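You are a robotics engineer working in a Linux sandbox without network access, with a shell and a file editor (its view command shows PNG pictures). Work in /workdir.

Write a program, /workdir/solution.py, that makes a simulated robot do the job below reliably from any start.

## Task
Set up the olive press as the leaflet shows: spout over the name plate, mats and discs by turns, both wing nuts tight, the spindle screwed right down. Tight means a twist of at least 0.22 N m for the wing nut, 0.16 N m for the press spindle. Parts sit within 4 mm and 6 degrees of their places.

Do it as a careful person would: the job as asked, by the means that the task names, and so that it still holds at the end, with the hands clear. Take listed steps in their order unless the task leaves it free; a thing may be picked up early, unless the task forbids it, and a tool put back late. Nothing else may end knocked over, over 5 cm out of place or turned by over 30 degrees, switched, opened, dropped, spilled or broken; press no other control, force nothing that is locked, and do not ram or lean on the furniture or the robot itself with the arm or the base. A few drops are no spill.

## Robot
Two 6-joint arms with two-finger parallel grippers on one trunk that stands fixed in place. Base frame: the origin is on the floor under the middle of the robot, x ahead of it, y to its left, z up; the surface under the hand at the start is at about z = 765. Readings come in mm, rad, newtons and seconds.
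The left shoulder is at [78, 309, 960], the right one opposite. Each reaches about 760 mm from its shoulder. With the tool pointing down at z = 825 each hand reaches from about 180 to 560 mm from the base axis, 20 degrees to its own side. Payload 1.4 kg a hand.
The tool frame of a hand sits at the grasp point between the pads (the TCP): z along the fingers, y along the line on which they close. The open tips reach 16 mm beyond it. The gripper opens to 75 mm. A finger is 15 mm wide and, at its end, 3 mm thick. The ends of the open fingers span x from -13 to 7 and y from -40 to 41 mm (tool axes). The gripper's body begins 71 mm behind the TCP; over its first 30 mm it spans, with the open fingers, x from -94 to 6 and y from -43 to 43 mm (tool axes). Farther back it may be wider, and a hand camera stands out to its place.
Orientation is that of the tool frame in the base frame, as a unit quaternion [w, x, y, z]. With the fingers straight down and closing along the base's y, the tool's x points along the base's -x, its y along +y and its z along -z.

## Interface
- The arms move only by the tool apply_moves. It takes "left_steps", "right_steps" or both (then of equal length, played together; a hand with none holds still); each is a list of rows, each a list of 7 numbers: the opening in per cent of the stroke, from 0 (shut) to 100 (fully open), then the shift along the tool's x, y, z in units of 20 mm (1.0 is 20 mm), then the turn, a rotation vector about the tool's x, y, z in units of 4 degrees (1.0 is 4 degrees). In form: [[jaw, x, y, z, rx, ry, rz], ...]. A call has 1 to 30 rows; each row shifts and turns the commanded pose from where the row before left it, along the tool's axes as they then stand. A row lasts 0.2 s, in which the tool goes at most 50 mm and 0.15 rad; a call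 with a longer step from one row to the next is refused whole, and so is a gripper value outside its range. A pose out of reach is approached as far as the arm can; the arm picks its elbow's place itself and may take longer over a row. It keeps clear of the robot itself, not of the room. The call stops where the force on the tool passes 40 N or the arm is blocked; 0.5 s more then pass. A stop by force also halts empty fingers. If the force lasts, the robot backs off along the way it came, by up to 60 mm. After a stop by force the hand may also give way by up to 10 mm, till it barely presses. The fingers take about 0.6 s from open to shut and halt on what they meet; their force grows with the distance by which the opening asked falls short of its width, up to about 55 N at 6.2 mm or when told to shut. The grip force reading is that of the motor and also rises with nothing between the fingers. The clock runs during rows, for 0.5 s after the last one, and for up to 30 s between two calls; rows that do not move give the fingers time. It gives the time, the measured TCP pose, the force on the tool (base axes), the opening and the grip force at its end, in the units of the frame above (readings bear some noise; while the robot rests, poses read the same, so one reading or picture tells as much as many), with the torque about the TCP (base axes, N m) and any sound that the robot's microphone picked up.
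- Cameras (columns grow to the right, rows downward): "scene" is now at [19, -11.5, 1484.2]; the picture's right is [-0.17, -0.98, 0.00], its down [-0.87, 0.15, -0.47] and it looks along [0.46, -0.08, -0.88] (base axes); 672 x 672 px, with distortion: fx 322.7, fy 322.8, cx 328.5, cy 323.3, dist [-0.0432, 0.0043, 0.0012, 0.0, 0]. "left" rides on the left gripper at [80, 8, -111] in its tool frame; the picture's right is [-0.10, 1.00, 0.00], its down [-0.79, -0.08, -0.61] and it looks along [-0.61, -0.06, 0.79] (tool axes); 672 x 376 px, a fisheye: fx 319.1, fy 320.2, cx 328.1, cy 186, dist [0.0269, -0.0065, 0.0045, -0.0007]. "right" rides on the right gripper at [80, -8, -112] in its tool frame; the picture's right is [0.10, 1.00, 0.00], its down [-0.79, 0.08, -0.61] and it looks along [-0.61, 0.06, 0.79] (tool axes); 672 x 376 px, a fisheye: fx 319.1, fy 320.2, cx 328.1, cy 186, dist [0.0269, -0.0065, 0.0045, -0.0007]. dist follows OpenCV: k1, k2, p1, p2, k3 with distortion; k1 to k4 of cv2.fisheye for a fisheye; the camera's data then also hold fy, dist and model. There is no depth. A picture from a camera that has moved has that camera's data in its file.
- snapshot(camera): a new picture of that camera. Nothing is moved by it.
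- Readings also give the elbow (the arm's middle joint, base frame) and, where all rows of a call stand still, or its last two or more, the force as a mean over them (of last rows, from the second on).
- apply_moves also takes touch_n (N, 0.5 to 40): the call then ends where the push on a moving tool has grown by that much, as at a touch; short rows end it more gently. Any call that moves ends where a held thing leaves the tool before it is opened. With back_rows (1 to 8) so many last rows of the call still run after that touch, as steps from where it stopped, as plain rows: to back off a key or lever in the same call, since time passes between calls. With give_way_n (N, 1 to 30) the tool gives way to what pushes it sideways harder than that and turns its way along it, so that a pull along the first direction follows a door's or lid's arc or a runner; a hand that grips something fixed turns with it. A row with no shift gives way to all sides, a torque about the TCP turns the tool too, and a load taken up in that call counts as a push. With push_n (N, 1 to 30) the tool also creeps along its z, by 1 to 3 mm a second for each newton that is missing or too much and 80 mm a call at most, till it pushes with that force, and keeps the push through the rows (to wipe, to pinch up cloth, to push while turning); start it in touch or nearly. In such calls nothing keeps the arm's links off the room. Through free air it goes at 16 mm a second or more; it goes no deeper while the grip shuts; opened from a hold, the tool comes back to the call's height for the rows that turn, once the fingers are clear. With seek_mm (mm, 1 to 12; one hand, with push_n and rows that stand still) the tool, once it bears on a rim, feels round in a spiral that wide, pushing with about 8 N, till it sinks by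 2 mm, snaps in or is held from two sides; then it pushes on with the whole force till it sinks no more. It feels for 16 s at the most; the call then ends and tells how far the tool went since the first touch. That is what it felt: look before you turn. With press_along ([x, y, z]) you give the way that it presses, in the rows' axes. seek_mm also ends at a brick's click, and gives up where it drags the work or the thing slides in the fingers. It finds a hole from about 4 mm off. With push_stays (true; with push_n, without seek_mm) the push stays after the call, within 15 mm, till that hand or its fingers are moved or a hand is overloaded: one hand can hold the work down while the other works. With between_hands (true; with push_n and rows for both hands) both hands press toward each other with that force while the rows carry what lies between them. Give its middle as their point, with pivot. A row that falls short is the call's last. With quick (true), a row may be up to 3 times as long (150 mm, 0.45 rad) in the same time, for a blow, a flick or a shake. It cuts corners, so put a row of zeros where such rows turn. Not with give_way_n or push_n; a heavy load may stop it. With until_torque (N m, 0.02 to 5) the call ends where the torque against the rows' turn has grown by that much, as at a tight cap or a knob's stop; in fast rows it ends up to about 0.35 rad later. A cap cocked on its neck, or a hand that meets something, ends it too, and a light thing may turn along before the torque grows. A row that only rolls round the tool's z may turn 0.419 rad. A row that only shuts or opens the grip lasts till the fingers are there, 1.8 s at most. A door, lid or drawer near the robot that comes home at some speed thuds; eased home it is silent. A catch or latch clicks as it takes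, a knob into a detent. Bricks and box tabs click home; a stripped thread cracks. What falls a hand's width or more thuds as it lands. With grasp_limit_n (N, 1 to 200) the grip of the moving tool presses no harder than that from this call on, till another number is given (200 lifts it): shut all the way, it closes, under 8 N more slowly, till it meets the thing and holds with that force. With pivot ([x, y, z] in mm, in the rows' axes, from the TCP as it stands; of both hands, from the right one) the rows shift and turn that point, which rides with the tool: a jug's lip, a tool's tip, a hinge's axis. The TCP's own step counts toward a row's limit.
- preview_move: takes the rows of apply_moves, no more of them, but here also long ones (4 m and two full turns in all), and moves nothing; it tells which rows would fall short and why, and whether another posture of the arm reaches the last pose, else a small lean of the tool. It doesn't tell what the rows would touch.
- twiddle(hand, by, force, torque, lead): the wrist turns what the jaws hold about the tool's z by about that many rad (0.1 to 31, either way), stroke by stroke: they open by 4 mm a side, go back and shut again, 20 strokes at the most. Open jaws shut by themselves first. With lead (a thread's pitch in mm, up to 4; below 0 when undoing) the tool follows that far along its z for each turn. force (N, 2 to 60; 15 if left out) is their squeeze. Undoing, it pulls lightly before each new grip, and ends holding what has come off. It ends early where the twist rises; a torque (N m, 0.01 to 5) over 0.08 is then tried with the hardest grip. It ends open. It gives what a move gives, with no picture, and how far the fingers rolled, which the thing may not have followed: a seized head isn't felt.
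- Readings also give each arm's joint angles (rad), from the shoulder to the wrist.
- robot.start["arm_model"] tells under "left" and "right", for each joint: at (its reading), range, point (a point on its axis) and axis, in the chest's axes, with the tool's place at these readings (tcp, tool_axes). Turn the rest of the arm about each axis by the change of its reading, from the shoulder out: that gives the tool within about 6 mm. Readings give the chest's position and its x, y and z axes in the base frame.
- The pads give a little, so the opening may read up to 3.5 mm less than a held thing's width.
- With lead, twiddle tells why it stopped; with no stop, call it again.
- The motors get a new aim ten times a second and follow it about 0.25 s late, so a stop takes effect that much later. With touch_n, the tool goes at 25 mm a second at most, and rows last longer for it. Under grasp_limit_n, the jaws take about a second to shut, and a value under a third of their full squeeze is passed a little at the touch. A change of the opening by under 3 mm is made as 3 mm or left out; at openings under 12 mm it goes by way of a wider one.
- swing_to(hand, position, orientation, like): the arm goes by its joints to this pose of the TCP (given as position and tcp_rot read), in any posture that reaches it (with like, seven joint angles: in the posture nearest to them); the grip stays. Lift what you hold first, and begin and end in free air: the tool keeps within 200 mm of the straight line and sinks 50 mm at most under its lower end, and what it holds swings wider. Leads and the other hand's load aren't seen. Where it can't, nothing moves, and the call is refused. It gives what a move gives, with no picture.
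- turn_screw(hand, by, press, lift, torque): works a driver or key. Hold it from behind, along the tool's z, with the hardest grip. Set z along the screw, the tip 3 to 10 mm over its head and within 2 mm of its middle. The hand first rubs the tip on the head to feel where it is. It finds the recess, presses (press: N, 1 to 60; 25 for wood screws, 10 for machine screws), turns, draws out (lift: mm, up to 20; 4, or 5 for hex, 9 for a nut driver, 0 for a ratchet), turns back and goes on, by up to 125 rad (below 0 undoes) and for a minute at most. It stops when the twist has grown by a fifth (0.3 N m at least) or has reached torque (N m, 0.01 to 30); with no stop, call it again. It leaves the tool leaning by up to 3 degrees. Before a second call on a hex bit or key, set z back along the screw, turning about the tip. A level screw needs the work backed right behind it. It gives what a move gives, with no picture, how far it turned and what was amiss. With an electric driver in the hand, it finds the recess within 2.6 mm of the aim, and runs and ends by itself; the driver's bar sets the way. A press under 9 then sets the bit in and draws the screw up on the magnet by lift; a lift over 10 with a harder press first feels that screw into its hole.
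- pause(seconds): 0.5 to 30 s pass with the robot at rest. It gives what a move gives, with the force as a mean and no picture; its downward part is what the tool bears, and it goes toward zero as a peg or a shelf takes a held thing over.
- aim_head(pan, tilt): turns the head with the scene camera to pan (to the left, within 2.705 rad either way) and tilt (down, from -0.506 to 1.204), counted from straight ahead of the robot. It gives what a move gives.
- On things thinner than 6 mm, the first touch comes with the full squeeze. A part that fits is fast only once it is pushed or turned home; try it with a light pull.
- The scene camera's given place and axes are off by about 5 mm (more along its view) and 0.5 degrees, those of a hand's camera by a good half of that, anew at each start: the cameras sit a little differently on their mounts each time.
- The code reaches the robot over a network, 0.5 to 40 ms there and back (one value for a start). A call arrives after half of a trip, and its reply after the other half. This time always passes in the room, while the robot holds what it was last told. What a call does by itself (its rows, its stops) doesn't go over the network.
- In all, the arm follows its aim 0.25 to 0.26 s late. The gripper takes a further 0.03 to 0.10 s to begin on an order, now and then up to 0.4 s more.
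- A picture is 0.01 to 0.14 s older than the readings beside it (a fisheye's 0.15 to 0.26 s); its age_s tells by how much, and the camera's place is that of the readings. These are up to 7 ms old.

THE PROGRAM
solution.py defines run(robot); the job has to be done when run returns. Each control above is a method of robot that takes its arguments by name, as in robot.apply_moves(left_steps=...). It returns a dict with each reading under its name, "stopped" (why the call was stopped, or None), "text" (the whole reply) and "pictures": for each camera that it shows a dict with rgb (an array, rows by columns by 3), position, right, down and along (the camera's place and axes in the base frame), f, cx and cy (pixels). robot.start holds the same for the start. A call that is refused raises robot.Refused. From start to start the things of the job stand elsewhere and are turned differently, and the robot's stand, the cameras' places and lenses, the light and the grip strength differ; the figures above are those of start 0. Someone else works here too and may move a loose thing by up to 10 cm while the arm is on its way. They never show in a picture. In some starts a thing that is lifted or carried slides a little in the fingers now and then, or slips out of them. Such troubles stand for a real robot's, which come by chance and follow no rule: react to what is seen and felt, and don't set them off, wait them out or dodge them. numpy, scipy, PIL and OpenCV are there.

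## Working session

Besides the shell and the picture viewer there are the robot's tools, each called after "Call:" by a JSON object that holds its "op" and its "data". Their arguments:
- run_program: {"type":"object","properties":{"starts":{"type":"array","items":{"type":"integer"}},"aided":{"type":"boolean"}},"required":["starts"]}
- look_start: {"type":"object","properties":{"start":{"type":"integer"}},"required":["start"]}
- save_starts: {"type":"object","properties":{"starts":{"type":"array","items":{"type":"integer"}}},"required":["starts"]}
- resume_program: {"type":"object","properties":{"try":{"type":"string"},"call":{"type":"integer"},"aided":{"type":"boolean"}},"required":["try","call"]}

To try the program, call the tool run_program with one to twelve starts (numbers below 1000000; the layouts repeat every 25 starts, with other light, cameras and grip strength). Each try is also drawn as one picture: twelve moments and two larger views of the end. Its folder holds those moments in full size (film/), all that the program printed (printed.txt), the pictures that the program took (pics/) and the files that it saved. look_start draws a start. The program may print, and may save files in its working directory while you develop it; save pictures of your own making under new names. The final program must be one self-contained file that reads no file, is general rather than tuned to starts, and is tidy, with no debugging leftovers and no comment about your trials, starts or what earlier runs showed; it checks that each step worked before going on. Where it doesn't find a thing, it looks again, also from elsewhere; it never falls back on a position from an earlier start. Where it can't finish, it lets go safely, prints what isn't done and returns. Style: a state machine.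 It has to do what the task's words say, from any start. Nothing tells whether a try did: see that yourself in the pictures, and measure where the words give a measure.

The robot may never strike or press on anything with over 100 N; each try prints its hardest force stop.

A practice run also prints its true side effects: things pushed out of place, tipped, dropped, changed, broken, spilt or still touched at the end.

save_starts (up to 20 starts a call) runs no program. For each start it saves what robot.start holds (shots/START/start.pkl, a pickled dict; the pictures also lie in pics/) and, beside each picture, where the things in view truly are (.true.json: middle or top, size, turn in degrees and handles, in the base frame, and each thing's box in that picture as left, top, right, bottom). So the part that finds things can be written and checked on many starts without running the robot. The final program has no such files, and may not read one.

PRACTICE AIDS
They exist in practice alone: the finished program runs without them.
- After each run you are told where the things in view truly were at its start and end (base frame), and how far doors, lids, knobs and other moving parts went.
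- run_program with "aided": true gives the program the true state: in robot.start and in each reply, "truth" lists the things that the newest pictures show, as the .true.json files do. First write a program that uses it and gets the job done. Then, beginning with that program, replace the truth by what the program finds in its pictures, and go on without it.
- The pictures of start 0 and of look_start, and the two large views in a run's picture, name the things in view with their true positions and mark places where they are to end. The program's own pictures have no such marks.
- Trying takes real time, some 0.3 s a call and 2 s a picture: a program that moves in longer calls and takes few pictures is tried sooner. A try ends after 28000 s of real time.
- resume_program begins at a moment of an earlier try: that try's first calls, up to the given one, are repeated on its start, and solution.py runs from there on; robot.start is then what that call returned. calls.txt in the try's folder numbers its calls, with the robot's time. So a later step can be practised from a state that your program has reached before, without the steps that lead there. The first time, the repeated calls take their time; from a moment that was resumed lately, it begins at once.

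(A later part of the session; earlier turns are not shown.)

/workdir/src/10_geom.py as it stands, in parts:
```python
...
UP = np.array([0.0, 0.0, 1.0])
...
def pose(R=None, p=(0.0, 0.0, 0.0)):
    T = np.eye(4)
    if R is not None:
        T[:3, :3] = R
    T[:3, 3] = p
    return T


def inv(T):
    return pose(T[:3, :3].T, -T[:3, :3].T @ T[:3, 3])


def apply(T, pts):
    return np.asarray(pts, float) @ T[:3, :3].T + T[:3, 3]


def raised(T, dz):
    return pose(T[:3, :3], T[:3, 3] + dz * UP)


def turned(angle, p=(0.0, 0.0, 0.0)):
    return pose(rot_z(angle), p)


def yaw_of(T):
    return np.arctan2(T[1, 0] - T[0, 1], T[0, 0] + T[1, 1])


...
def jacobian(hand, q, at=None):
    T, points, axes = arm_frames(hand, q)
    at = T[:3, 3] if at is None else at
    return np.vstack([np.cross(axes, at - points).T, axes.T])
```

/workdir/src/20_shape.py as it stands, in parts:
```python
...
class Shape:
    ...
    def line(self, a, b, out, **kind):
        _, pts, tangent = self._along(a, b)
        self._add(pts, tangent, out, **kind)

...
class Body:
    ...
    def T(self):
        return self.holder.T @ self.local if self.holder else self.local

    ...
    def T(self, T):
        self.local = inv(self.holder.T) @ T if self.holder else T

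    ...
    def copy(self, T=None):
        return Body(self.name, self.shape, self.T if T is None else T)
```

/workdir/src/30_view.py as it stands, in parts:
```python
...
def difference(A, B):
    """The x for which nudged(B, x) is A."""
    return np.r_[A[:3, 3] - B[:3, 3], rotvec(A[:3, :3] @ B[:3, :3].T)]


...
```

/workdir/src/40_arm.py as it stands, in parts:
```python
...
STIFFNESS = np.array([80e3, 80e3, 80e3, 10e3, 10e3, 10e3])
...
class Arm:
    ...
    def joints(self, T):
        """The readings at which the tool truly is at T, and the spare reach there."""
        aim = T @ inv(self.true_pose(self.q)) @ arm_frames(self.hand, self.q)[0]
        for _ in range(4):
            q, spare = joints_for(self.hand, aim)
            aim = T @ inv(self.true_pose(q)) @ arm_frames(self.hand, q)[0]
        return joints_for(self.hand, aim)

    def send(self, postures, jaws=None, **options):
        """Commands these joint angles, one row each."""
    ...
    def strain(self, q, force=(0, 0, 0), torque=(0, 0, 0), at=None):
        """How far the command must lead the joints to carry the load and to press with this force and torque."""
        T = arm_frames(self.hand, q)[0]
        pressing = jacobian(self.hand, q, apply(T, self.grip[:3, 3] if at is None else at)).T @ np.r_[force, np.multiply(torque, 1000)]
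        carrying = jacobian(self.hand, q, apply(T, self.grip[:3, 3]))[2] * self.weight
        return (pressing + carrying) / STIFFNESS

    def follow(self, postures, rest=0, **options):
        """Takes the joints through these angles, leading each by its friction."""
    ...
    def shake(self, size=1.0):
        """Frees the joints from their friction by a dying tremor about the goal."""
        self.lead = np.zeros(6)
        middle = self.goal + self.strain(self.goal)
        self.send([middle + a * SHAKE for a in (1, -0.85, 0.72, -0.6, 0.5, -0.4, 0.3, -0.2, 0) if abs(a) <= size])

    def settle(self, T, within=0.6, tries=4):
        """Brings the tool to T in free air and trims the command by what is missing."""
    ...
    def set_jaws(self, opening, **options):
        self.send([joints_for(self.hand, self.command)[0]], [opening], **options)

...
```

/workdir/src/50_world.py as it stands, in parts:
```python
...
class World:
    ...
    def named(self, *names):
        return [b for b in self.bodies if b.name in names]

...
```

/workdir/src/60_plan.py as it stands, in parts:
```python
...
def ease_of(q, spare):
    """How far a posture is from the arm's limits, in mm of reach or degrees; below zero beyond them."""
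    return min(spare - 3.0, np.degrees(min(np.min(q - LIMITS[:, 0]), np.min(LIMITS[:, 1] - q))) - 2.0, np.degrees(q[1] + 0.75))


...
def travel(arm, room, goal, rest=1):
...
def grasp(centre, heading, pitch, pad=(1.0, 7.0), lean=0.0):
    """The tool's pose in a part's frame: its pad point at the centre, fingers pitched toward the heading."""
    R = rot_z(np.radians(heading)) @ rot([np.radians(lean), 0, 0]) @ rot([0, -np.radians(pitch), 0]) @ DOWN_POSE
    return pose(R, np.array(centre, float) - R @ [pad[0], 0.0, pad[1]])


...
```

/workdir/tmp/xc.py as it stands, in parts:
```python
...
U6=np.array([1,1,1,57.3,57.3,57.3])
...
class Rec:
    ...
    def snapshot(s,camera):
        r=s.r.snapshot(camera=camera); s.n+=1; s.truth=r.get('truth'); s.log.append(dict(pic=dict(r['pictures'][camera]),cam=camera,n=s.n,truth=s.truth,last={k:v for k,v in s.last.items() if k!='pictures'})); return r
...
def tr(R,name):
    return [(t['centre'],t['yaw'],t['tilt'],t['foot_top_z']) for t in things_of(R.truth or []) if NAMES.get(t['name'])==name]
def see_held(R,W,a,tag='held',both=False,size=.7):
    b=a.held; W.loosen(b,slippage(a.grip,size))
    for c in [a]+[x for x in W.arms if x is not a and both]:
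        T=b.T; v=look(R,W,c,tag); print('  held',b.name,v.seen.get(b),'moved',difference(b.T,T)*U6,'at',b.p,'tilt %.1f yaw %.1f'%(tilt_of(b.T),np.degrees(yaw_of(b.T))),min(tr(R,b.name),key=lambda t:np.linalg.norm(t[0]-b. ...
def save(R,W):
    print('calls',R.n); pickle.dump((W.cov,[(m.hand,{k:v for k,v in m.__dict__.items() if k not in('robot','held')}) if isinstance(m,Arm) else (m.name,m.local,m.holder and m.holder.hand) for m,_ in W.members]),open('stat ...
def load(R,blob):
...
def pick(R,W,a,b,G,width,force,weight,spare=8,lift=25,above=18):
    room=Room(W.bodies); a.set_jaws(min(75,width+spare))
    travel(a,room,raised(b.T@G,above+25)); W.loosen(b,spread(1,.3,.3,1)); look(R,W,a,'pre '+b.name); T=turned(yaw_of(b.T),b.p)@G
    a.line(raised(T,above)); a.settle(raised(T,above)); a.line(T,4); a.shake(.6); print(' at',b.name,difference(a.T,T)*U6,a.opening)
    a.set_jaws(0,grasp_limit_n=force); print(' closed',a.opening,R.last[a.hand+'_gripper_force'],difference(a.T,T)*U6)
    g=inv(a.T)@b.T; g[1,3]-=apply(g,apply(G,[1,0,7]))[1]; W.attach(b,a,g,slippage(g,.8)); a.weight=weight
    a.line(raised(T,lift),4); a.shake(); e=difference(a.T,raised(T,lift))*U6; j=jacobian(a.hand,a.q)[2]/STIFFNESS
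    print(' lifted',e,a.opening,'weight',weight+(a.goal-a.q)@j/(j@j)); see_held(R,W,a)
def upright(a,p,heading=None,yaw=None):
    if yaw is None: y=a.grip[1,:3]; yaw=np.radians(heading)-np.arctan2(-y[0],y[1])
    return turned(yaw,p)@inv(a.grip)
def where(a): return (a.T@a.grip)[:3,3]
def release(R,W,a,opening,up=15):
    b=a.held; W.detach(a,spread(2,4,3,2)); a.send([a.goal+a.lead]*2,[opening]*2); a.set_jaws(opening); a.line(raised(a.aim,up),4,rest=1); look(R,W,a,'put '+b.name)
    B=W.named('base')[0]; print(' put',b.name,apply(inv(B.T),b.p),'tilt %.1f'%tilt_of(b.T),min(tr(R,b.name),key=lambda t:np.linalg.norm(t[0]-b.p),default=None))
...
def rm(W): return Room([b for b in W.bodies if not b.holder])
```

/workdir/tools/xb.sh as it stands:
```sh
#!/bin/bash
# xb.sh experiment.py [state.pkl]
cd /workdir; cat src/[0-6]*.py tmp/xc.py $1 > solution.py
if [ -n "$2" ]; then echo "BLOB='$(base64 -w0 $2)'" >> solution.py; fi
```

```bash
cd /workdir && f=$(ls runs/014*/log.txt); head -30 $f | cut -c1-200; grep -E "^  ->" $f | sed -E 's/.*\(\[[0-9.]+, [-0-9.]+, ([0-9]+).0\], ([-0-9]+).0, ([0-9]+).*/\1:\2/' | tr '\n' ' '; tail -18 $f | cut -c1-200
```

```text
163 [  0.31  -0.38 165.53] 20.0 ([511.0, -133.0, 942.0], 60.0, 1, [931.0, 954.0])
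163 [ -0.23  -0.4  163.14] 20.0 ([511.0, -134.0, 940.0], 60.0, 1, [929.0, 952.0])
161 [  0.18  -0.94 160.06] 18.8 ([511.0, -135.0, 938.0], 85.0, 1, [926.0, 949.0])
161 [  0.42  -1.56 161.28] 18.8 ([511.0, -135.0, 939.0], 85.0, 1, [928.0, 951.0])
159 [  0.23  -1.23 159.23] 18.8 ([511.0, -135.0, 937.0], 84.0, 0, [926.0, 948.0])
159 [  0.11  -0.93 158.72] 18.8 ([511.0, -135.0, 937.0], 84.0, 0, [926.0, 948.0])
157 [  0.32  -1.55 158.73] 18.8 ([511.0, -135.0, 937.0], 84.0, 0, [926.0, 948.0])
157 [  0.26  -0.44 159.38] 18.8 ([511.0, -135.0, 937.0], 84.0, 0, [926.0, 948.0])
155 [  0.14  -1.21 158.82] 18.8 ([511.0, -135.0, 937.0], 84.0, 0, [926.0, 948.0])
155 [  0.81  -2.17 159.09] 18.8 ([511.0, -135.0, 937.0], 84.0, 0, [926.0, 948.0])
   30.0 [ 0.47 -1.35  0.13 -0.05  0.2   0.38] 18.8 [5.3 0.6 2.8] [0.03 0.08 0.1 ]
   0.0 [-0.54 -1.32 -1.18  0.15  0.22  0.14] 18.8 [-3.1 -0.9 -1.1] [-0.01 -0.08  0.1 ]
   -30.0 [-0.71 -0.08 -1.15  0.26  0.22  0.36] 18.8 [-6.5 -2.9 -3.4] [-0.12  0.    0.11]
([511.0, -135.0, 936.0], -5.0, 0, [925.0, 947.0])
[11] put nut [ -0.87 -74.82 157.92] tilt 0.3 ([511.0, -135.0, 936.0], -5.0, 0, [925.0, 947.0])
0 tips 40.5
   -35.0 [ 1.22 -0.35  1.71  0.37  0.07  0.32] 40.5 [ 0.7 -0.2  2.4] [0.   0.06 0.04]
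   -65.0 [ 1.21 -0.82  1.19  0.27 -0.32  0.2 ] 40.5 [6.1 2.5 3. ] [-0.01  0.1   0.05]
   -95.0 [ 0.95 -1.44  0.32  0.29 -0.08  0.27] 40.5 [-3.2 -1.7 -1.2] [ 0.05 -0.07  0.06]
   -115.0 [ 0.53 -0.47  1.21  0.4  -0.58  0.01] 40.5 [-3.6 -2.  -0.3] [ 0.03 -0.06  0.11]
  -> ([511.0, -135.0, 936.0], -115.0, 0, [925.0, 947.0])
1 hub 20.2
   -145.0 [ 0.55  1.02  1.95  0.22 -0.43  0.36] 20.2 [7.3 0.3 4. ] [0.   0.09 0.12]
   -175.0 [ 0.87  0.16  1.31  0.49 -0.39  0.55] 20.2 [-2.4 -0.8  0.8] [ 0.02 -0.03  0.06]
   -205.0 [ 0.94 -1.08  1.31  0.37 -0.57  0.41] 20.2 [-1.8 -0.8 -0.2] [ 0.01 -0.01  0.09]
  -> ([511.0, -135.0, 935.0], 161.0, 0, [924.0, 947.0])
2 tips 40.5
   131.0 [ 0.47 -1.45  0.81  0.5  -0.12  0.12] 40.5 [ 3.5 -1.1  4.6] [0.02 0.05 0.08]
   101.0 [ 0.33 -0.86  0.76  0.34 -0.37  0.29] 40.5 [2.4 1.7 2.2] [0.04 0.06 0.08]
   71.0 [ 0.38 -1.18  0.79  0.54 -0.26  0.29] 40.5 [-2.1 -2.   1.1] [ 0.04 -0.07  0.06]
936:-115 935:161 935:62 935:-25 934:-114 934:158 934:68 933:-18 933:-117 932:157 932:68 932:-8 931:-117 931:157 931:68 930:-18 930:-117 930:176 929:67 929:0 928:-118 928:156 928:82 928:65    -90.0 [-1.74 -2.02  0.47  0.81  1.19  0.6 ] 40.6 [-5.6 -1.5 -0.2] [ 0.12 -0.06  0.06]
   -120.0 [-1.59 -1.86 -0.14  1.17  0.92  0.53] 40.6 [-2.4 -1.6  0.2] [0.09 0.01 0.07]
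  -> ([511.0, -135.0, 928.0], -118.0, 0, [917.0, 939.0])
21 hub 20.2
   -148.0 [-0.65 -2.28  1.29  0.43  0.8   0.41] 20.2 [-4.1 -1.8  1.7] [ 0.03 -0.05  0.13]
   -178.0 [-1.45 -1.18  0.33  0.5   0.93  0.98] 20.2 [-8.  -3.7 -0.2] [ 0.06 -0.07  0.07]
   -208.0 [-1.42 -0.18  0.02  1.02  0.87  0.63] 20.2 [-5.5 -3.5 -0.5] [ 0.14 -0.08  0.05]
  -> ([511.0, -135.0, 928.0], 156.0, 0, [917.0, 939.0])
22 tips 40.6
   126.0 [-0.58 -4.34  1.05  0.64  0.96  0.31] 40.6 [5.8 1.1 4.6] [0.12 0.15 0.13]
   96.0 [-1.99 -0.93  0.05  0.82  0.86  0.96] 40.6 [-6.7 -2.7  2.4] [ 0.19 -0.07  0.11]
   66.0 [ 0.36 -3.04 -1.57  0.76  1.04  0.64] 40.0 [-6.1 -2.7  1.4] [ 0.15 -0.11 -0.03]
  -> ([511.0, -135.0, 928.0], 82.0, 0, [917.0, 939.0])
23 hub 20.4
   52.0 [-0.22 -5.81 -0.69  0.16  1.12  0.83] 19.5 [ 2.  -0.6  3.6] [-0.03  0.1   0.09]
   22.0 [-0.93 -4.36 -0.71 -0.75  0.93  4.65] 22.4 [-0.1 -0.9  3.1] [-0.11  0.    0.77]
  -> ([511.0, -135.0, 928.0], 65.0, 0, [917.0, 939.0])
calls 274
```

```bash
cd /workdir && cat > tmp/x15.py <<'E'
def main(R):
    W,r,l=load(R,BLOB); B=W.named('base')[0]
    spot=lambda:apply(B.T,[0,-75,0]); name='nut'
    def t():
        R.snapshot('right'); return min(tr(R,name),key=lambda t:-t[0][2],default=None)
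    def swing(hd,T):
        A=r.aim; y0=np.arctan2(-A[0,1],A[1,1]); C=pose(p=spot())
        r.follow([r.joints(C@turned(a)@inv(C)@A)[0] for a in np.linspace(0,np.radians(hd)-y0,14)]); r.line(T); r.settle(T)
    r.line(raised(r.aim,6)); G=grasp((0,0,12.5),-22.5,30); P=lambda y:turned(np.radians(y),spot()+152*UP)@G
    swing(42,raised(P(65),4)); r.line(P(65)); r.set_jaws(0,grasp_limit_n=200)
    for y in np.arange(65,15,-3):
        q=r.goal=r.joints(P(y))[0]; r.send([q]); print(y,difference(r.T,r.aim)*U6,r.opening,r.torque[2],'%.2f'%(np.linalg.solve(jacobian('right',r.q).T,STIFFNESS*(q-r.q))[5]/1000),t()[1])
        if r.torque[2]>1.6: break
    r.goal=r.q.copy(); r.send([r.goal]); r.set_jaws(56); print(t(),tr(R,'base')); r.line(raised(r.aim,22)); nut=W.named('nut')[-1]; nut.T=turned(np.radians(t()[1]),spot()+152*UP)
    sp=W.named('spindle')[0]; name='spindle'; y0=np.degrees(yaw_of(sp.T)); print(y0)
    best=[]
    for hd in(0,180):
        for p in(20,25,30,35,40): G=grasp((0,0,54),hd,p); best.append((min(ease_of(*r.joints(T@G)) for T in(sp.T,raised(sp.T,45),turned(np.radians(hd+70),B.p+160*UP),turned(np.radians(hd-10),B.p+150*UP))).round(),hd,p))
    print(best); _,hd,p=max(best); G=grasp((0,0,54),hd,p)
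    pick(R,W,r,sp,G,25,30,1.2,spare=16,above=20,lift=30); spot=lambda:B.p; k=dict(heading=65)
    travel(r,rm(W),upright(r,spot()+164*UP,**k)); r.settle(upright(r,spot()+160*UP,**k)); see_held(R,W,r,'hover',True); r.settle(upright(r,spot()+157*UP,**k)); save(R,W)
    for z in(153,150,147,144):
        r.line(upright(r,spot()+z*UP,**k),3); r.shake(.6); print(z,where(r)-spot(),r.opening,t())
    z=where(r)[2]-765
    for hd in range(55,-26,-10):
        q=r.goal=r.joints(upright(r,spot()+z*UP,heading=hd))[0]; r.send([q+r.strain(q,(0,0,-2),at=[1,0,7])]); print(hd,where(r)-spot(),r.torque[2],t())
    release(R,W,r,50,20); save(R,W)
E
tools/xb.sh tmp/x15.py runs/014_start10/state274.pkl; tail -1 runs/014_start10/calls.txt
```

```text
351 548.8 s snapshot
```

Call:
{"op": "resume_program", "data": {"try": "014_start10", "call": 351, "aided": true}}

```text
start 10: the program ran to its end; ended at 600 s after 54 calls; force stops 1, the hardest at 41 N; side effects: press beam is still touched; picture: runs/015_start10/film.png
truly, at the start (base frame, mm): olive press base middle [511.0, -60.0, 846.0], turned -90.0 degrees; oil pan middle [336.0, 235.0, 783.0], turned -24.0 degrees; centre pin middle [327.0, 129.0, 809.0], turned -94.0 degrees; steel disc middle [517.0, 122.0, 787.0], turned -94.0 degrees; filled olive mat middle [417.0, 128.0, 791.0], turned -94.0 degrees; steel disc middle [434.0, 227.0, 787.0], turned -94.0 degrees; filled olive mat middle [529.0, 221.0, 791.0], turned -94.0 degrees; filled olive mat middle [426.0, -238.0, 791.0], turned -91.0 degrees; cross beam middle [340.0, -330.0, 791.0], turned -81.0 degrees; pressing block middle [529.0, -357.0, 786.0], turned -91.0 degrees; wing nut middle [415.0, -316.0, 784.0], turned -21.0 degrees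; wing nut middle [419.0, -397.0, 784.0], turned -126.0 degrees; press spindle middle [531.0, -250.0, 803.0], turned -81.0 degrees; press part tray middle [430.0, -308.0, 780.0], turned -91.0 degrees; press part tray middle [427.0, 193.0, 778.0], turned -94.0 degrees; wire napkin holder middle [630.0, 545.0, 811.0], turned 166.0 degrees
truly, at the end (base frame, mm): olive press base middle [510.0, -60.0, 846.0], turned -91.0 degrees; oil pan middle [336.0, 235.0, 783.0], turned -24.0 degrees; centre pin middle [327.0, 129.0, 809.0], turned -94.0 degrees; steel disc middle [517.0, 122.0, 787.0], turned -94.0 degrees; filled olive mat middle [417.0, 128.0, 791.0], turned -94.0 degrees; steel disc middle [434.0, 227.0, 787.0], turned -94.0 degrees; filled olive mat middle [529.0, 221.0, 791.0], turned -94.0 degrees; filled olive mat middle [426.0, -238.0, 791.0], turned -91.0 degrees; cross beam middle [510.0, -60.0, 907.0], turned 89.0 degrees; pressing block middle [529.0, -357.0, 786.0], turned -91.0 degrees; wing nut middle [508.0, -135.0, 928.0], turned 45.0 degrees; wing nut middle [419.0, -397.0, 784.0], turned -126.0 degrees; press spindle middle [531.0, -250.0, 803.0], turned -81.0 degrees; press part tray middle [430.0, -308.0, 780.0], turned -91.0 degrees; press part tray middle [427.0, 193.0, 778.0], turned -94.0 degrees; olive press leaflet middle [726.0, -42.0, 898.0], turned -93.0 degrees
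```

```bash
cd /workdir && cat runs/015*/log.txt | sed 's/np.float64//g' | cut -c1-200
```

```text
65 [ 1.04 -1.92  0.32 -0.08 -0.15 -0.03] 18.3 -0.03 -0.09 65.0
62 [ 0.57 -0.93 -0.25 -0.12 -0.25  1.89] 18.3 0.35 -0.56 65.0
59 [ 0.87 -1.4   0.19  0.16 -0.47  2.84] 18.5 0.4 -0.64 65.0
56 [ 0.9  -1.15  0.39 -0.14 -0.43  3.15] 18.8 0.64 -0.82 64.0
53 [ 0.66 -0.67  0.42 -0.18 -0.24  3.4 ] 19.0 0.67 -0.96 64.0
50 [ 0.47 -1.5  -0.1  -0.5  -0.47  4.08] 19.3 0.56 -0.87 64.0
47 [ 0.14 -1.33  0.59 -0.86 -0.5   4.86] 19.5 0.76 -1.02 63.0
44 [-0.02 -1.04  0.48 -0.89 -0.49  5.64] 19.5 0.99 -1.15 61.0
41 [-0.35 -1.52  0.05 -1.05 -0.31  5.91] 19.5 0.98 -1.21 59.0
38 [-0.36 -1.12  0.34 -1.18 -0.31  6.61] 19.6 1.11 -1.33 56.0
35 [-0.15 -1.96  0.35 -1.23 -0.28  7.12] 19.6 1.31 -1.46 54.0
32 [ 0.05 -2.46  0.47 -1.34 -0.2   7.66] 19.7 1.41 -1.61 52.0
29 [-0.16 -0.78  0.57 -1.38 -0.05  8.35] 19.7 1.57 -1.72 50.0
26 [-1.15 -0.86  0.95 -1.62  0.23  8.99] 19.9 1.46 -1.85 48.0
23 [-2.16 -2.56  0.91 -2.08  0.75  8.77] 20.0 1.72 -1.81 46.0
([508.0, -135.0, 928.0], 45.0, 0, [917.0, 939.0]) [([510.0, -60.0, 846.0], -91.0, 0, [765.0, 927.0])]
-81.26805006248821
[((-25.0), 0, 20), ((-11.0), 0, 25), ((5.0), 0, 30), ((6.0), 0, 35), ((4.0), 0, 40), ((-25.0), 180, 20), ((-11.0), 180, 25), ((1.0), 180, 30), ((-3.0), 180, 35), ((-7.0), 180, 40)]
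[17]STOP 54 stopped in row 6 (right hand): the force on the tool passed its limit at 41 N (the readings are from after the stop); the commanded pose is now the measured one
Traceback (most recent call last):
  File "solution.py", line 1126, in run
    try: main(R)
         ~~~~^^^
  File "solution.py", line 1196, in main
    pick(R,W,r,sp,G,25,30,1.2,spare=16,above=20,lift=30); spot=lambda:B.p; k=dict(heading=65)
    ~~~~^^^^^^^^^^^^^^^^^^^^^^^^^^^^^^^^^^^^^^^^^^^^^^^^
  File "solution.py", line 1149, in pick
    a.line(raised(T,above)); a.settle(raised(T,above)); a.line(T,4); a.shake(.6); print(' at',b.name,difference(a.T,T)*U6,a.opening)
                                                        ~~~~~~^^^^^
  File "solution.py", line 812, in line
    self.follow([self.joints(nudged(start, x * k / n))[0] for k in range(1, n + 1)], rest)
    ~~~~~~~~~~~^^^^^^^^^^^^^^^^^^^^^^^^^^^^^^^^^^^^^^^^^^^^^^^^^^^^^^^^^^^^^^^^^^^^^^^^^^^
  File "solution.py", line 796, in follow
    self.send(commands + commands[-1:] * rest, **options)
    ~~~~~~~~~^^^^^^^^^^^^^^^^^^^^^^^^^^^^^^^^^^^^^^^^^^^^
  File "solution.py", line 780, in send
    raise Interrupted(reply["stopped"])
<run_path>.Interrupted: stopped in row 6 (right hand): the force on the tool passed its limit at 41 N (the readings are from after the stop); the commanded pose is now the measured one
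```

```bash
cd /workdir && ls -la . src tmp tools && wc -l src/*.py && cat src/10_geom.py src/20_shape.py
```

```text
.:
total 340
drwxr-xr-x  9 agent agent   4096 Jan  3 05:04 .
drwxr-xr-x 22 root  root    4096 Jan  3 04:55 ..
drwxr-xr-x  2 agent agent   4096 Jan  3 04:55 pics
drwxr-xr-x 19 agent agent   4096 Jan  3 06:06 runs
drwxr-xr-x 27 agent agent   4096 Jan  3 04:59 shots
-rw-r--r--  1 agent agent 303288 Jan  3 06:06 solution.py
drwxr-xr-x  2 agent agent   4096 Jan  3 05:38 src
drwxr-xr-x  3 agent agent   4096 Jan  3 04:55 start0
drwxr-xr-x  2 agent agent   4096 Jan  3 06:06 tmp
drwxr-xr-x  2 agent agent   4096 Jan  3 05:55 tools

src:
total 68
drwxr-xr-x 2 agent agent 4096 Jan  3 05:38 .
drwxr-xr-x 9 agent agent 4096 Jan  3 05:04 ..
-rw-r--r-- 1 agent agent 3580 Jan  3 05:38 10_geom.py
-rw-r--r-- 1 agent agent 6831 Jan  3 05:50 20_shape.py
-rw-r--r-- 1 agent agent 6314 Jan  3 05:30 25_parts.py
-rw-r--r-- 1 agent agent 8950 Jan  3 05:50 30_view.py
-rw-r--r-- 1 agent agent 2800 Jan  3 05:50 35_hand.py
-rw-r--r-- 1 agent agent 8005 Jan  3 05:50 40_arm.py
-rw-r--r-- 1 agent agent 5124 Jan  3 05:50 50_world.py
-rw-r--r-- 1 agent agent 6024 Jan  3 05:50 60_plan.py

tmp:
total 140564
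drwxr-xr-x 2 agent agent      4096 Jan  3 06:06 .
drwxr-xr-x 9 agent agent      4096 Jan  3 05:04 ..
-rw-r--r-- 1 agent agent      3229 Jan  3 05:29 ba.out
-rw-r--r-- 1 agent agent   2707295 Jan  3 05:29 ba.pkl
-rw-r--r-- 1 agent agent      5256 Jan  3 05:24 ba.py
-rw-r--r-- 1 agent agent   2707386 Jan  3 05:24 ba0.pkl
-rw-r--r-- 1 agent agent      1687 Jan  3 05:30 ekf_test.py
-rw-r--r-- 1 agent agent      1959 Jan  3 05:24 em.py
-rw-r--r-- 1 agent agent      2271 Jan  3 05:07 ex_common.py
-rw-r--r-- 1 agent agent      1089 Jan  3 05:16 fing.py
-rw-r--r-- 1 agent agent 121285818 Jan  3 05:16 fingmean.pkl
-rw-r--r-- 1 agent agent       893 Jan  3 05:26 fr.py
-rw-r--r-- 1 agent agent      3032 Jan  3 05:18 hand_fit.py
-rw-r--r-- 1 agent agent   1183140 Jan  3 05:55 m.png
-rw-r--r-- 1 agent agent    756677 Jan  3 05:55 m1.png
-rw-r--r-- 1 agent agent   3779712 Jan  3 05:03 m2.png
-rw-r--r-- 1 agent agent      8444 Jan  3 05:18 mounts.pkl
-rw-r--r-- 1 agent agent      2228 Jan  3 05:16 p4.pkl
-rw-r--r-- 1 agent agent      6833 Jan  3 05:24 pm.py
-rw-r--r-- 1 agent agent       861 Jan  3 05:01 reach.py
-rw-r--r-- 1 agent agent   4044145 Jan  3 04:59 sc0.png
-rw-r--r-- 1 agent agent   4193679 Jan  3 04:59 sc1.png
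-rw-r--r-- 1 agent agent   3140547 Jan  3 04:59 sc2.png
-rw-r--r-- 1 agent agent      1730 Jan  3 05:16 t1.py
-rw-r--r-- 1 agent agent      2571 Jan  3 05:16 t2.py
-rw-r--r-- 1 agent agent       858 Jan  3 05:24 t3.py
-rw-r--r-- 1 agent agent       765 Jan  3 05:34 t4.py
-rw-r--r-- 1 agent agent       511 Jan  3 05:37 t5.py
-rw-r--r-- 1 agent agent       778 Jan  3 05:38 t6.py
-rw-r--r-- 1 agent agent      1742 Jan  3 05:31 x10.py
-rw-r--r-- 1 agent agent       916 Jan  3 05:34 x11.py
-rw-r--r-- 1 agent agent      1339 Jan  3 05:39 x12.py
-rw-r--r-- 1 agent agent      1612 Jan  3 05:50 x13.py
-rw-r--r-- 1 agent agent      1567 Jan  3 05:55 x14.py
-rw-r--r-- 1 agent agent      2070 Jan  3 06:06 x15.py
-rw-r--r-- 1 agent agent      6286 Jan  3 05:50 xc.py

tools:
total 32
drwxr-xr-x 2 agent agent 4096 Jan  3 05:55 .
drwxr-xr-x 9 agent agent 4096 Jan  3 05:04 ..
-rw-r--r-- 1 agent agent 1971 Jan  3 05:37 dev.py
-rw-r--r-- 1 agent agent  852 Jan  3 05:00 kin0.py
-rw-r--r-- 1 agent agent  869 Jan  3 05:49 lk.py
-rw-r--r-- 1 agent agent 1169 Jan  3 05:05 mont.py
-rw-r--r-- 1 agent agent  794 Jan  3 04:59 truths.py
-rwxr-xr-x 1 agent agent  175 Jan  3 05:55 xb.sh
  126 src/10_geom.py
  150 src/20_shape.py
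  168 src/25_parts.py
  179 src/30_view.py
   63 src/35_hand.py
  161 src/40_arm.py
  115 src/50_world.py
  128 src/60_plan.py
 1090 total
import functools
import itertools

import cv2
import numpy as np
from scipy.linalg import block_diag
from scipy.spatial import ConvexHull
from scipy.spatial.transform import Rotation

UP = np.array([0.0, 0.0, 1.0])
DOWN_POSE = np.diag([-1.0, 1.0, -1.0])


def unit(v):
    v = np.asarray(v, float)
    return v / (np.linalg.norm(v, axis=-1, keepdims=True) + 1e-12)


def rot(vec):
    return cv2.Rodrigues(np.array(vec, float))[0]


def rotvec(R):
    return Rotation.from_matrix(R).as_rotvec()


def rot_z(a):
    return rot([0.0, 0.0, a])


def pose(R=None, p=(0.0, 0.0, 0.0)):
    T = np.eye(4)
    if R is not None:
        T[:3, :3] = R
    T[:3, 3] = p
    return T


def inv(T):
    return pose(T[:3, :3].T, -T[:3, :3].T @ T[:3, 3])


def apply(T, pts):
    return np.asarray(pts, float) @ T[:3, :3].T + T[:3, 3]


def raised(T, dz):
    return pose(T[:3, :3], T[:3, 3] + dz * UP)


def turned(angle, p=(0.0, 0.0, 0.0)):
    return pose(rot_z(angle), p)


def yaw_of(T):
    return np.arctan2(T[1, 0] - T[0, 1], T[0, 0] + T[1, 1])


def tilt_of(T):
    return np.degrees(np.arccos(np.clip(T[2, 2], -1, 1)))


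def wrap(a, period=2 * np.pi):
    return (a + period / 2) % period - period / 2


# ------------------------------------------------------------------ kinematics

UPPER, FORE, FORE_RISE, WRIST_LINK = 264.0, 252.24, np.arctan2(60.0, 245.0), 74.0
WRIST_IN_TOOL = np.array([-44.0, 0.0, -166.3])
LIMITS = np.array([[-2.58, 2.58], [-1.535, 2.059], [0.035, 3.054], [-1.535, 1.535], [-1.535, 1.535], [-2.059, 2.059]])


def shoulder(hand):
    return np.array([60.0, 300.0 if hand == "left" else -300.0, 960.0])


def joints_for(hand, T):
    """Joint angles (yaw, shoulder, elbow, pitch, sway, roll) and the spare reach in mm."""
    R = T[:3, :3]
    w = apply(T, WRIST_IN_TOOL) - shoulder(hand)
    yaw = np.arctan2(w[1], w[0])
    L = rot_z(-yaw) @ R
    z = L[:, 2]
    lean = np.arctan2(z[0], -z[2])
    sway = np.arcsin(np.clip(z[1], -1, 1))
    M = (rot([0, -lean, 0]) @ rot([sway, 0, 0])).T @ L @ DOWN_POSE
    roll = np.arctan2(M[1, 0], M[0, 0])
    r = np.hypot(w[0], w[1]) - 20.0 - WRIST_LINK * np.sin(lean)
    h = w[2] + WRIST_LINK * np.cos(lean)
    d = np.hypot(r, h)
    spare = UPPER + FORE - d
    d = min(d, UPPER + FORE - 1e-6)
    rise = np.arctan2(h, r)
    a = np.arccos(np.clip((UPPER ** 2 + d * d - FORE ** 2) / (2 * UPPER * d), -1, 1))
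    b = np.arccos(np.clip((FORE ** 2 + d * d - UPPER ** 2) / (2 * FORE * d), -1, 1))
    q2 = np.pi / 2 - rise - a
    q3 = FORE_RISE - (rise - b) - q2 + np.pi / 2
    q4 = np.pi - lean - q2 - q3
    return np.array([yaw, q2, q3, q4, sway, roll]), spare


def arm_frames(hand, q):
    """The tool's pose for these joint angles, and each joint's point and axis."""
    R = rot_z(q[0])
    side = R[:, 1]
    p0 = shoulder(hand)
    p1 = p0 + 20.0 * R[:, 0]
    p2 = p1 + R @ [UPPER * np.sin(q[1]), 0.0, UPPER * np.cos(q[1])]
    rise = FORE_RISE - q[1] - q[2] + np.pi / 2
    p3 = p2 + R @ [FORE * np.cos(rise), 0.0, FORE * np.sin(rise)]
    R = R @ rot([0.0, q[1] + q[2] + q[3] - np.pi, 0.0])
    wrist = p3 - WRIST_LINK * R[:, 2]
    sway_axis = R[:, 0]
    R = R @ rot([q[4], 0.0, 0.0])
    roll_axis = R[:, 2]
    R = R @ rot_z(q[5]) @ DOWN_POSE
    points = np.array([p0, p1, p2, p3, wrist, wrist])
    axes = np.array([UP, side, side, side, sway_axis, roll_axis])
    return pose(R, wrist - R @ WRIST_IN_TOOL), points, axes


def jacobian(hand, q, at=None):
    T, points, axes = arm_frames(hand, q)
    at = T[:3, 3] if at is None else at
    return np.vstack([np.cross(axes, at - points).T, axes.T])


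# ------------------------------------------------------------------ shapes

# Colour steps from a part's own side of an edge outward, in (light, red-green, yellow-blue).
ANY, GREEN, RED, YELLOW, LIGHT, DARK = (0, 0, 0), (0, 1, 0), (0, -1, 0), (0, 0, -1), (-1, 0, 0), (1, 0, 0)


class Shape:
    """A rigid thing: the edges that show in a picture and the solids that fill space."""

    def __init__(self, spacing=3.0):
        self.spacing = spacing
        self.edges = np.zeros((0, 17))
        self.balls = []
        self.solids = []

    def _add(self, pts, tangent, out, hint=ANY, fillet=0.0, span=45.0, rim=1.0, crease=1.0):
        rows = np.zeros((len(pts), 17))
        rows[:, 0:3], rows[:, 3:6], rows[:, 6:9], rows[:, 9:12] = pts, tangent, unit(out), hint
        rows[:, 12], rows[:, 13], rows[:, 14], rows[:, 15] = fillet, np.radians(span), rim, crease
        rows[:, 16] = self.edges[-1, 16] + 1 if len(self.edges) else 0
        self.edges = np.vstack([self.edges, rows])

    def _along(self, a, b):
        a, b = np.asarray(a, float), np.asarray(b, float)
        n = max(2, round(np.linalg.norm(b - a) / self.spacing))
        s = (np.arange(n) + 0.5) / n
        return s, a + s[:, None] * (b - a), (b - a) / n

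    def line(self, a, b, out, **kind):
        _, pts, tangent = self._along(a, b)
        self._add(pts, tangent, out, **kind)

    def rod(self, a, b, ra, rb=None, **kind):
        s, pts, tangent = self._along(a, b)
        radius = ra + s * ((ra if rb is None else rb) - ra)
        self._add(pts, tangent, tangent, fillet=radius, span=180.0, crease=0.0, **kind)

    def circle(self, r, z, out, at=(0.0, 0.0), **kind):
        n = max(20, round(2 * np.pi * r / self.spacing))
        a = 2 * np.pi * np.arange(n) / n
        radial = np.c_[np.cos(a), np.sin(a), 0 * a]
        self._add([*at, z] + r * radial, np.cross(UP, radial) * 2 * np.pi * r / n, out[0] * radial + out[1] * UP, **kind)

    def box_edges(self, lo, hi, fillet=0.0, **kind):
        middle, half = np.add(lo, hi) / 2, np.subtract(hi, lo) / 2 - fillet
        for axis in range(3):
            for signs in ((1, 1), (1, -1), (-1, 1), (-1, -1)):
                out, run = np.insert(np.array(signs, float), axis, 0.0), np.eye(3)[axis]
                self.line(middle + (out - run) * half, middle + (out + run) * half, out, fillet=fillet, **kind)

    def ball(self, centre, r, hint=ANY):
        self.balls.append((np.asarray(centre, float), r, hint))

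    def box(self, lo, hi):
        self.solids.append((pose(p=np.add(lo, hi) / 2), np.subtract(hi, lo) / 2, None))

    def tube(self, r, z0, z1, at=(0.0, 0.0), bore=0.0):
        self.solids.append((pose(p=(*at, (z0 + z1) / 2)), np.array([r, r, (z1 - z0) / 2]), bore))

    def beads(self):
        """Rows of centre and radius of small balls that line the thing's edges."""
        thin = self.edges[self.edges[:, 12] < 9]
        return np.vstack([thin[:, [0, 1, 2, 12]], *[np.r_[centre, r] for centre, r, _ in self.balls]])

    def distance(self, pts):
        """How far points lie outside the solids; below zero inside."""
        best = np.full(pts.shape[:-1], np.inf)
        for T, half, bore in self.solids:
            p = (pts - T[:3, 3]) @ T[:3, :3]
            if bore is None:
                d = np.abs(p) - half
            else:
                r = np.hypot(p[..., 0], p[..., 1])
                d = np.stack([np.maximum(r - half[0], bore - r if bore else -np.inf), np.abs(p[..., 2]) - half[2]], -1)
            best = np.minimum(best, np.linalg.norm(np.maximum(d, 0), axis=-1) + np.minimum(d.max(-1), 0))
        return best

    def hides(self, eye, pts, grow):
        """Which points the solids, grown by that much, hide from the eye."""
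        hidden = np.zeros(len(pts), bool)
        for T, half, bore in self.solids:
            o, d = (eye - T[:3, 3]) @ T[:3, :3], (pts - eye) @ T[:3, :3] + 1e-9
            a, b = (-half - grow - o) / d, (half + grow - o) / d
            near, far = np.minimum(a, b).max(1).clip(0), np.maximum(a, b).min(1).clip(None, 1)
            if bore is not None:
                speed = d[:, 0] ** 2 + d[:, 1] ** 2
                closest = -(d[:, :2] @ o[:2]) / speed
                miss = o[:2] @ o[:2] - closest ** 2 * speed
                chord = np.sqrt(np.maximum((half[0] + grow) ** 2 - miss, 0) / speed)
                near, far = np.maximum(near, closest - chord), np.minimum(far, closest + chord)
                if bore:
                    chord = np.sqrt(np.maximum((bore - grow) ** 2 - miss, 0) / speed)
                    far = np.where((near > closest - chord) & (far < closest + chord), near, far)
            hidden |= near < far
        return hidden

    def seen_from(self, eye):
        """Rows of point, tangent, outward direction, colour hint, weight and curve number."""
        e = self.edges
        t = unit(e[:, 3:6])
        to_eye = eye - e[:, :3]
        to_eye -= np.sum(to_eye * t, 1)[:, None] * t
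        lift = np.clip(e[:, 12] / (np.linalg.norm(to_eye, axis=1) + 1e-9), 0, 1)[:, None]
        to_eye = unit(to_eye)
        found = []

        def keep(chosen, normal, weight):
            rows = np.c_[e[:, :3] + e[:, 12:13] * normal, e[:, 3:6], normal, e[:, 9:12], weight, e[:, 16]]
            found.append(rows[chosen & (weight > 0)])

        for sign in (1, -1):
            normal = sign * np.cross(t, to_eye) * np.sqrt(1 - lift ** 2) + to_eye * lift
            keep((np.sum(normal * e[:, 6:9], 1) > np.cos(e[:, 13])) & (lift[:, 0] < 0.9), normal, e[:, 14])
        keep((np.sum(to_eye * e[:, 6:9], 1) > np.sin(e[:, 13])) | (e[:, 13] == 0), e[:, 6:9], e[:, 15])
        for k, (centre, r, hint) in enumerate(self.balls):
            sight = unit(eye - centre)
            u = unit(np.cross(sight, [0.3, 0.5, 0.8]))
            a = np.linspace(0, 2 * np.pi, 20, endpoint=False)[:, None]
            normal = np.cos(a) * u + np.sin(a) * np.cross(sight, u)
            found.append(np.c_[centre + r * normal, np.cross(sight, normal) * r * 0.31, normal,
                               np.tile([*hint, 1.5, e[-1, 16] + 1 + k], (20, 1))])
        return np.vstack(found)


class Body:
    """A shape at a pose, in the room or on the tool of the arm that holds it."""

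    def __init__(self, name, shape, T):
        self.name, self.shape, self.local, self.holder = name, shape, np.array(T, float), None

    @property
    def T(self):
        return self.holder.T @ self.local if self.holder else self.local

    @T.setter
    def T(self, T):
        self.local = inv(self.holder.T) @ T if self.holder else T

    @property
    def p(self):
        return self.T[:3, 3]

    def shift(self, x):
        self.local = nudged(self.local, x)

    def copy(self, T=None):
        return Body(self.name, self.shape, self.T if T is None else T)
```

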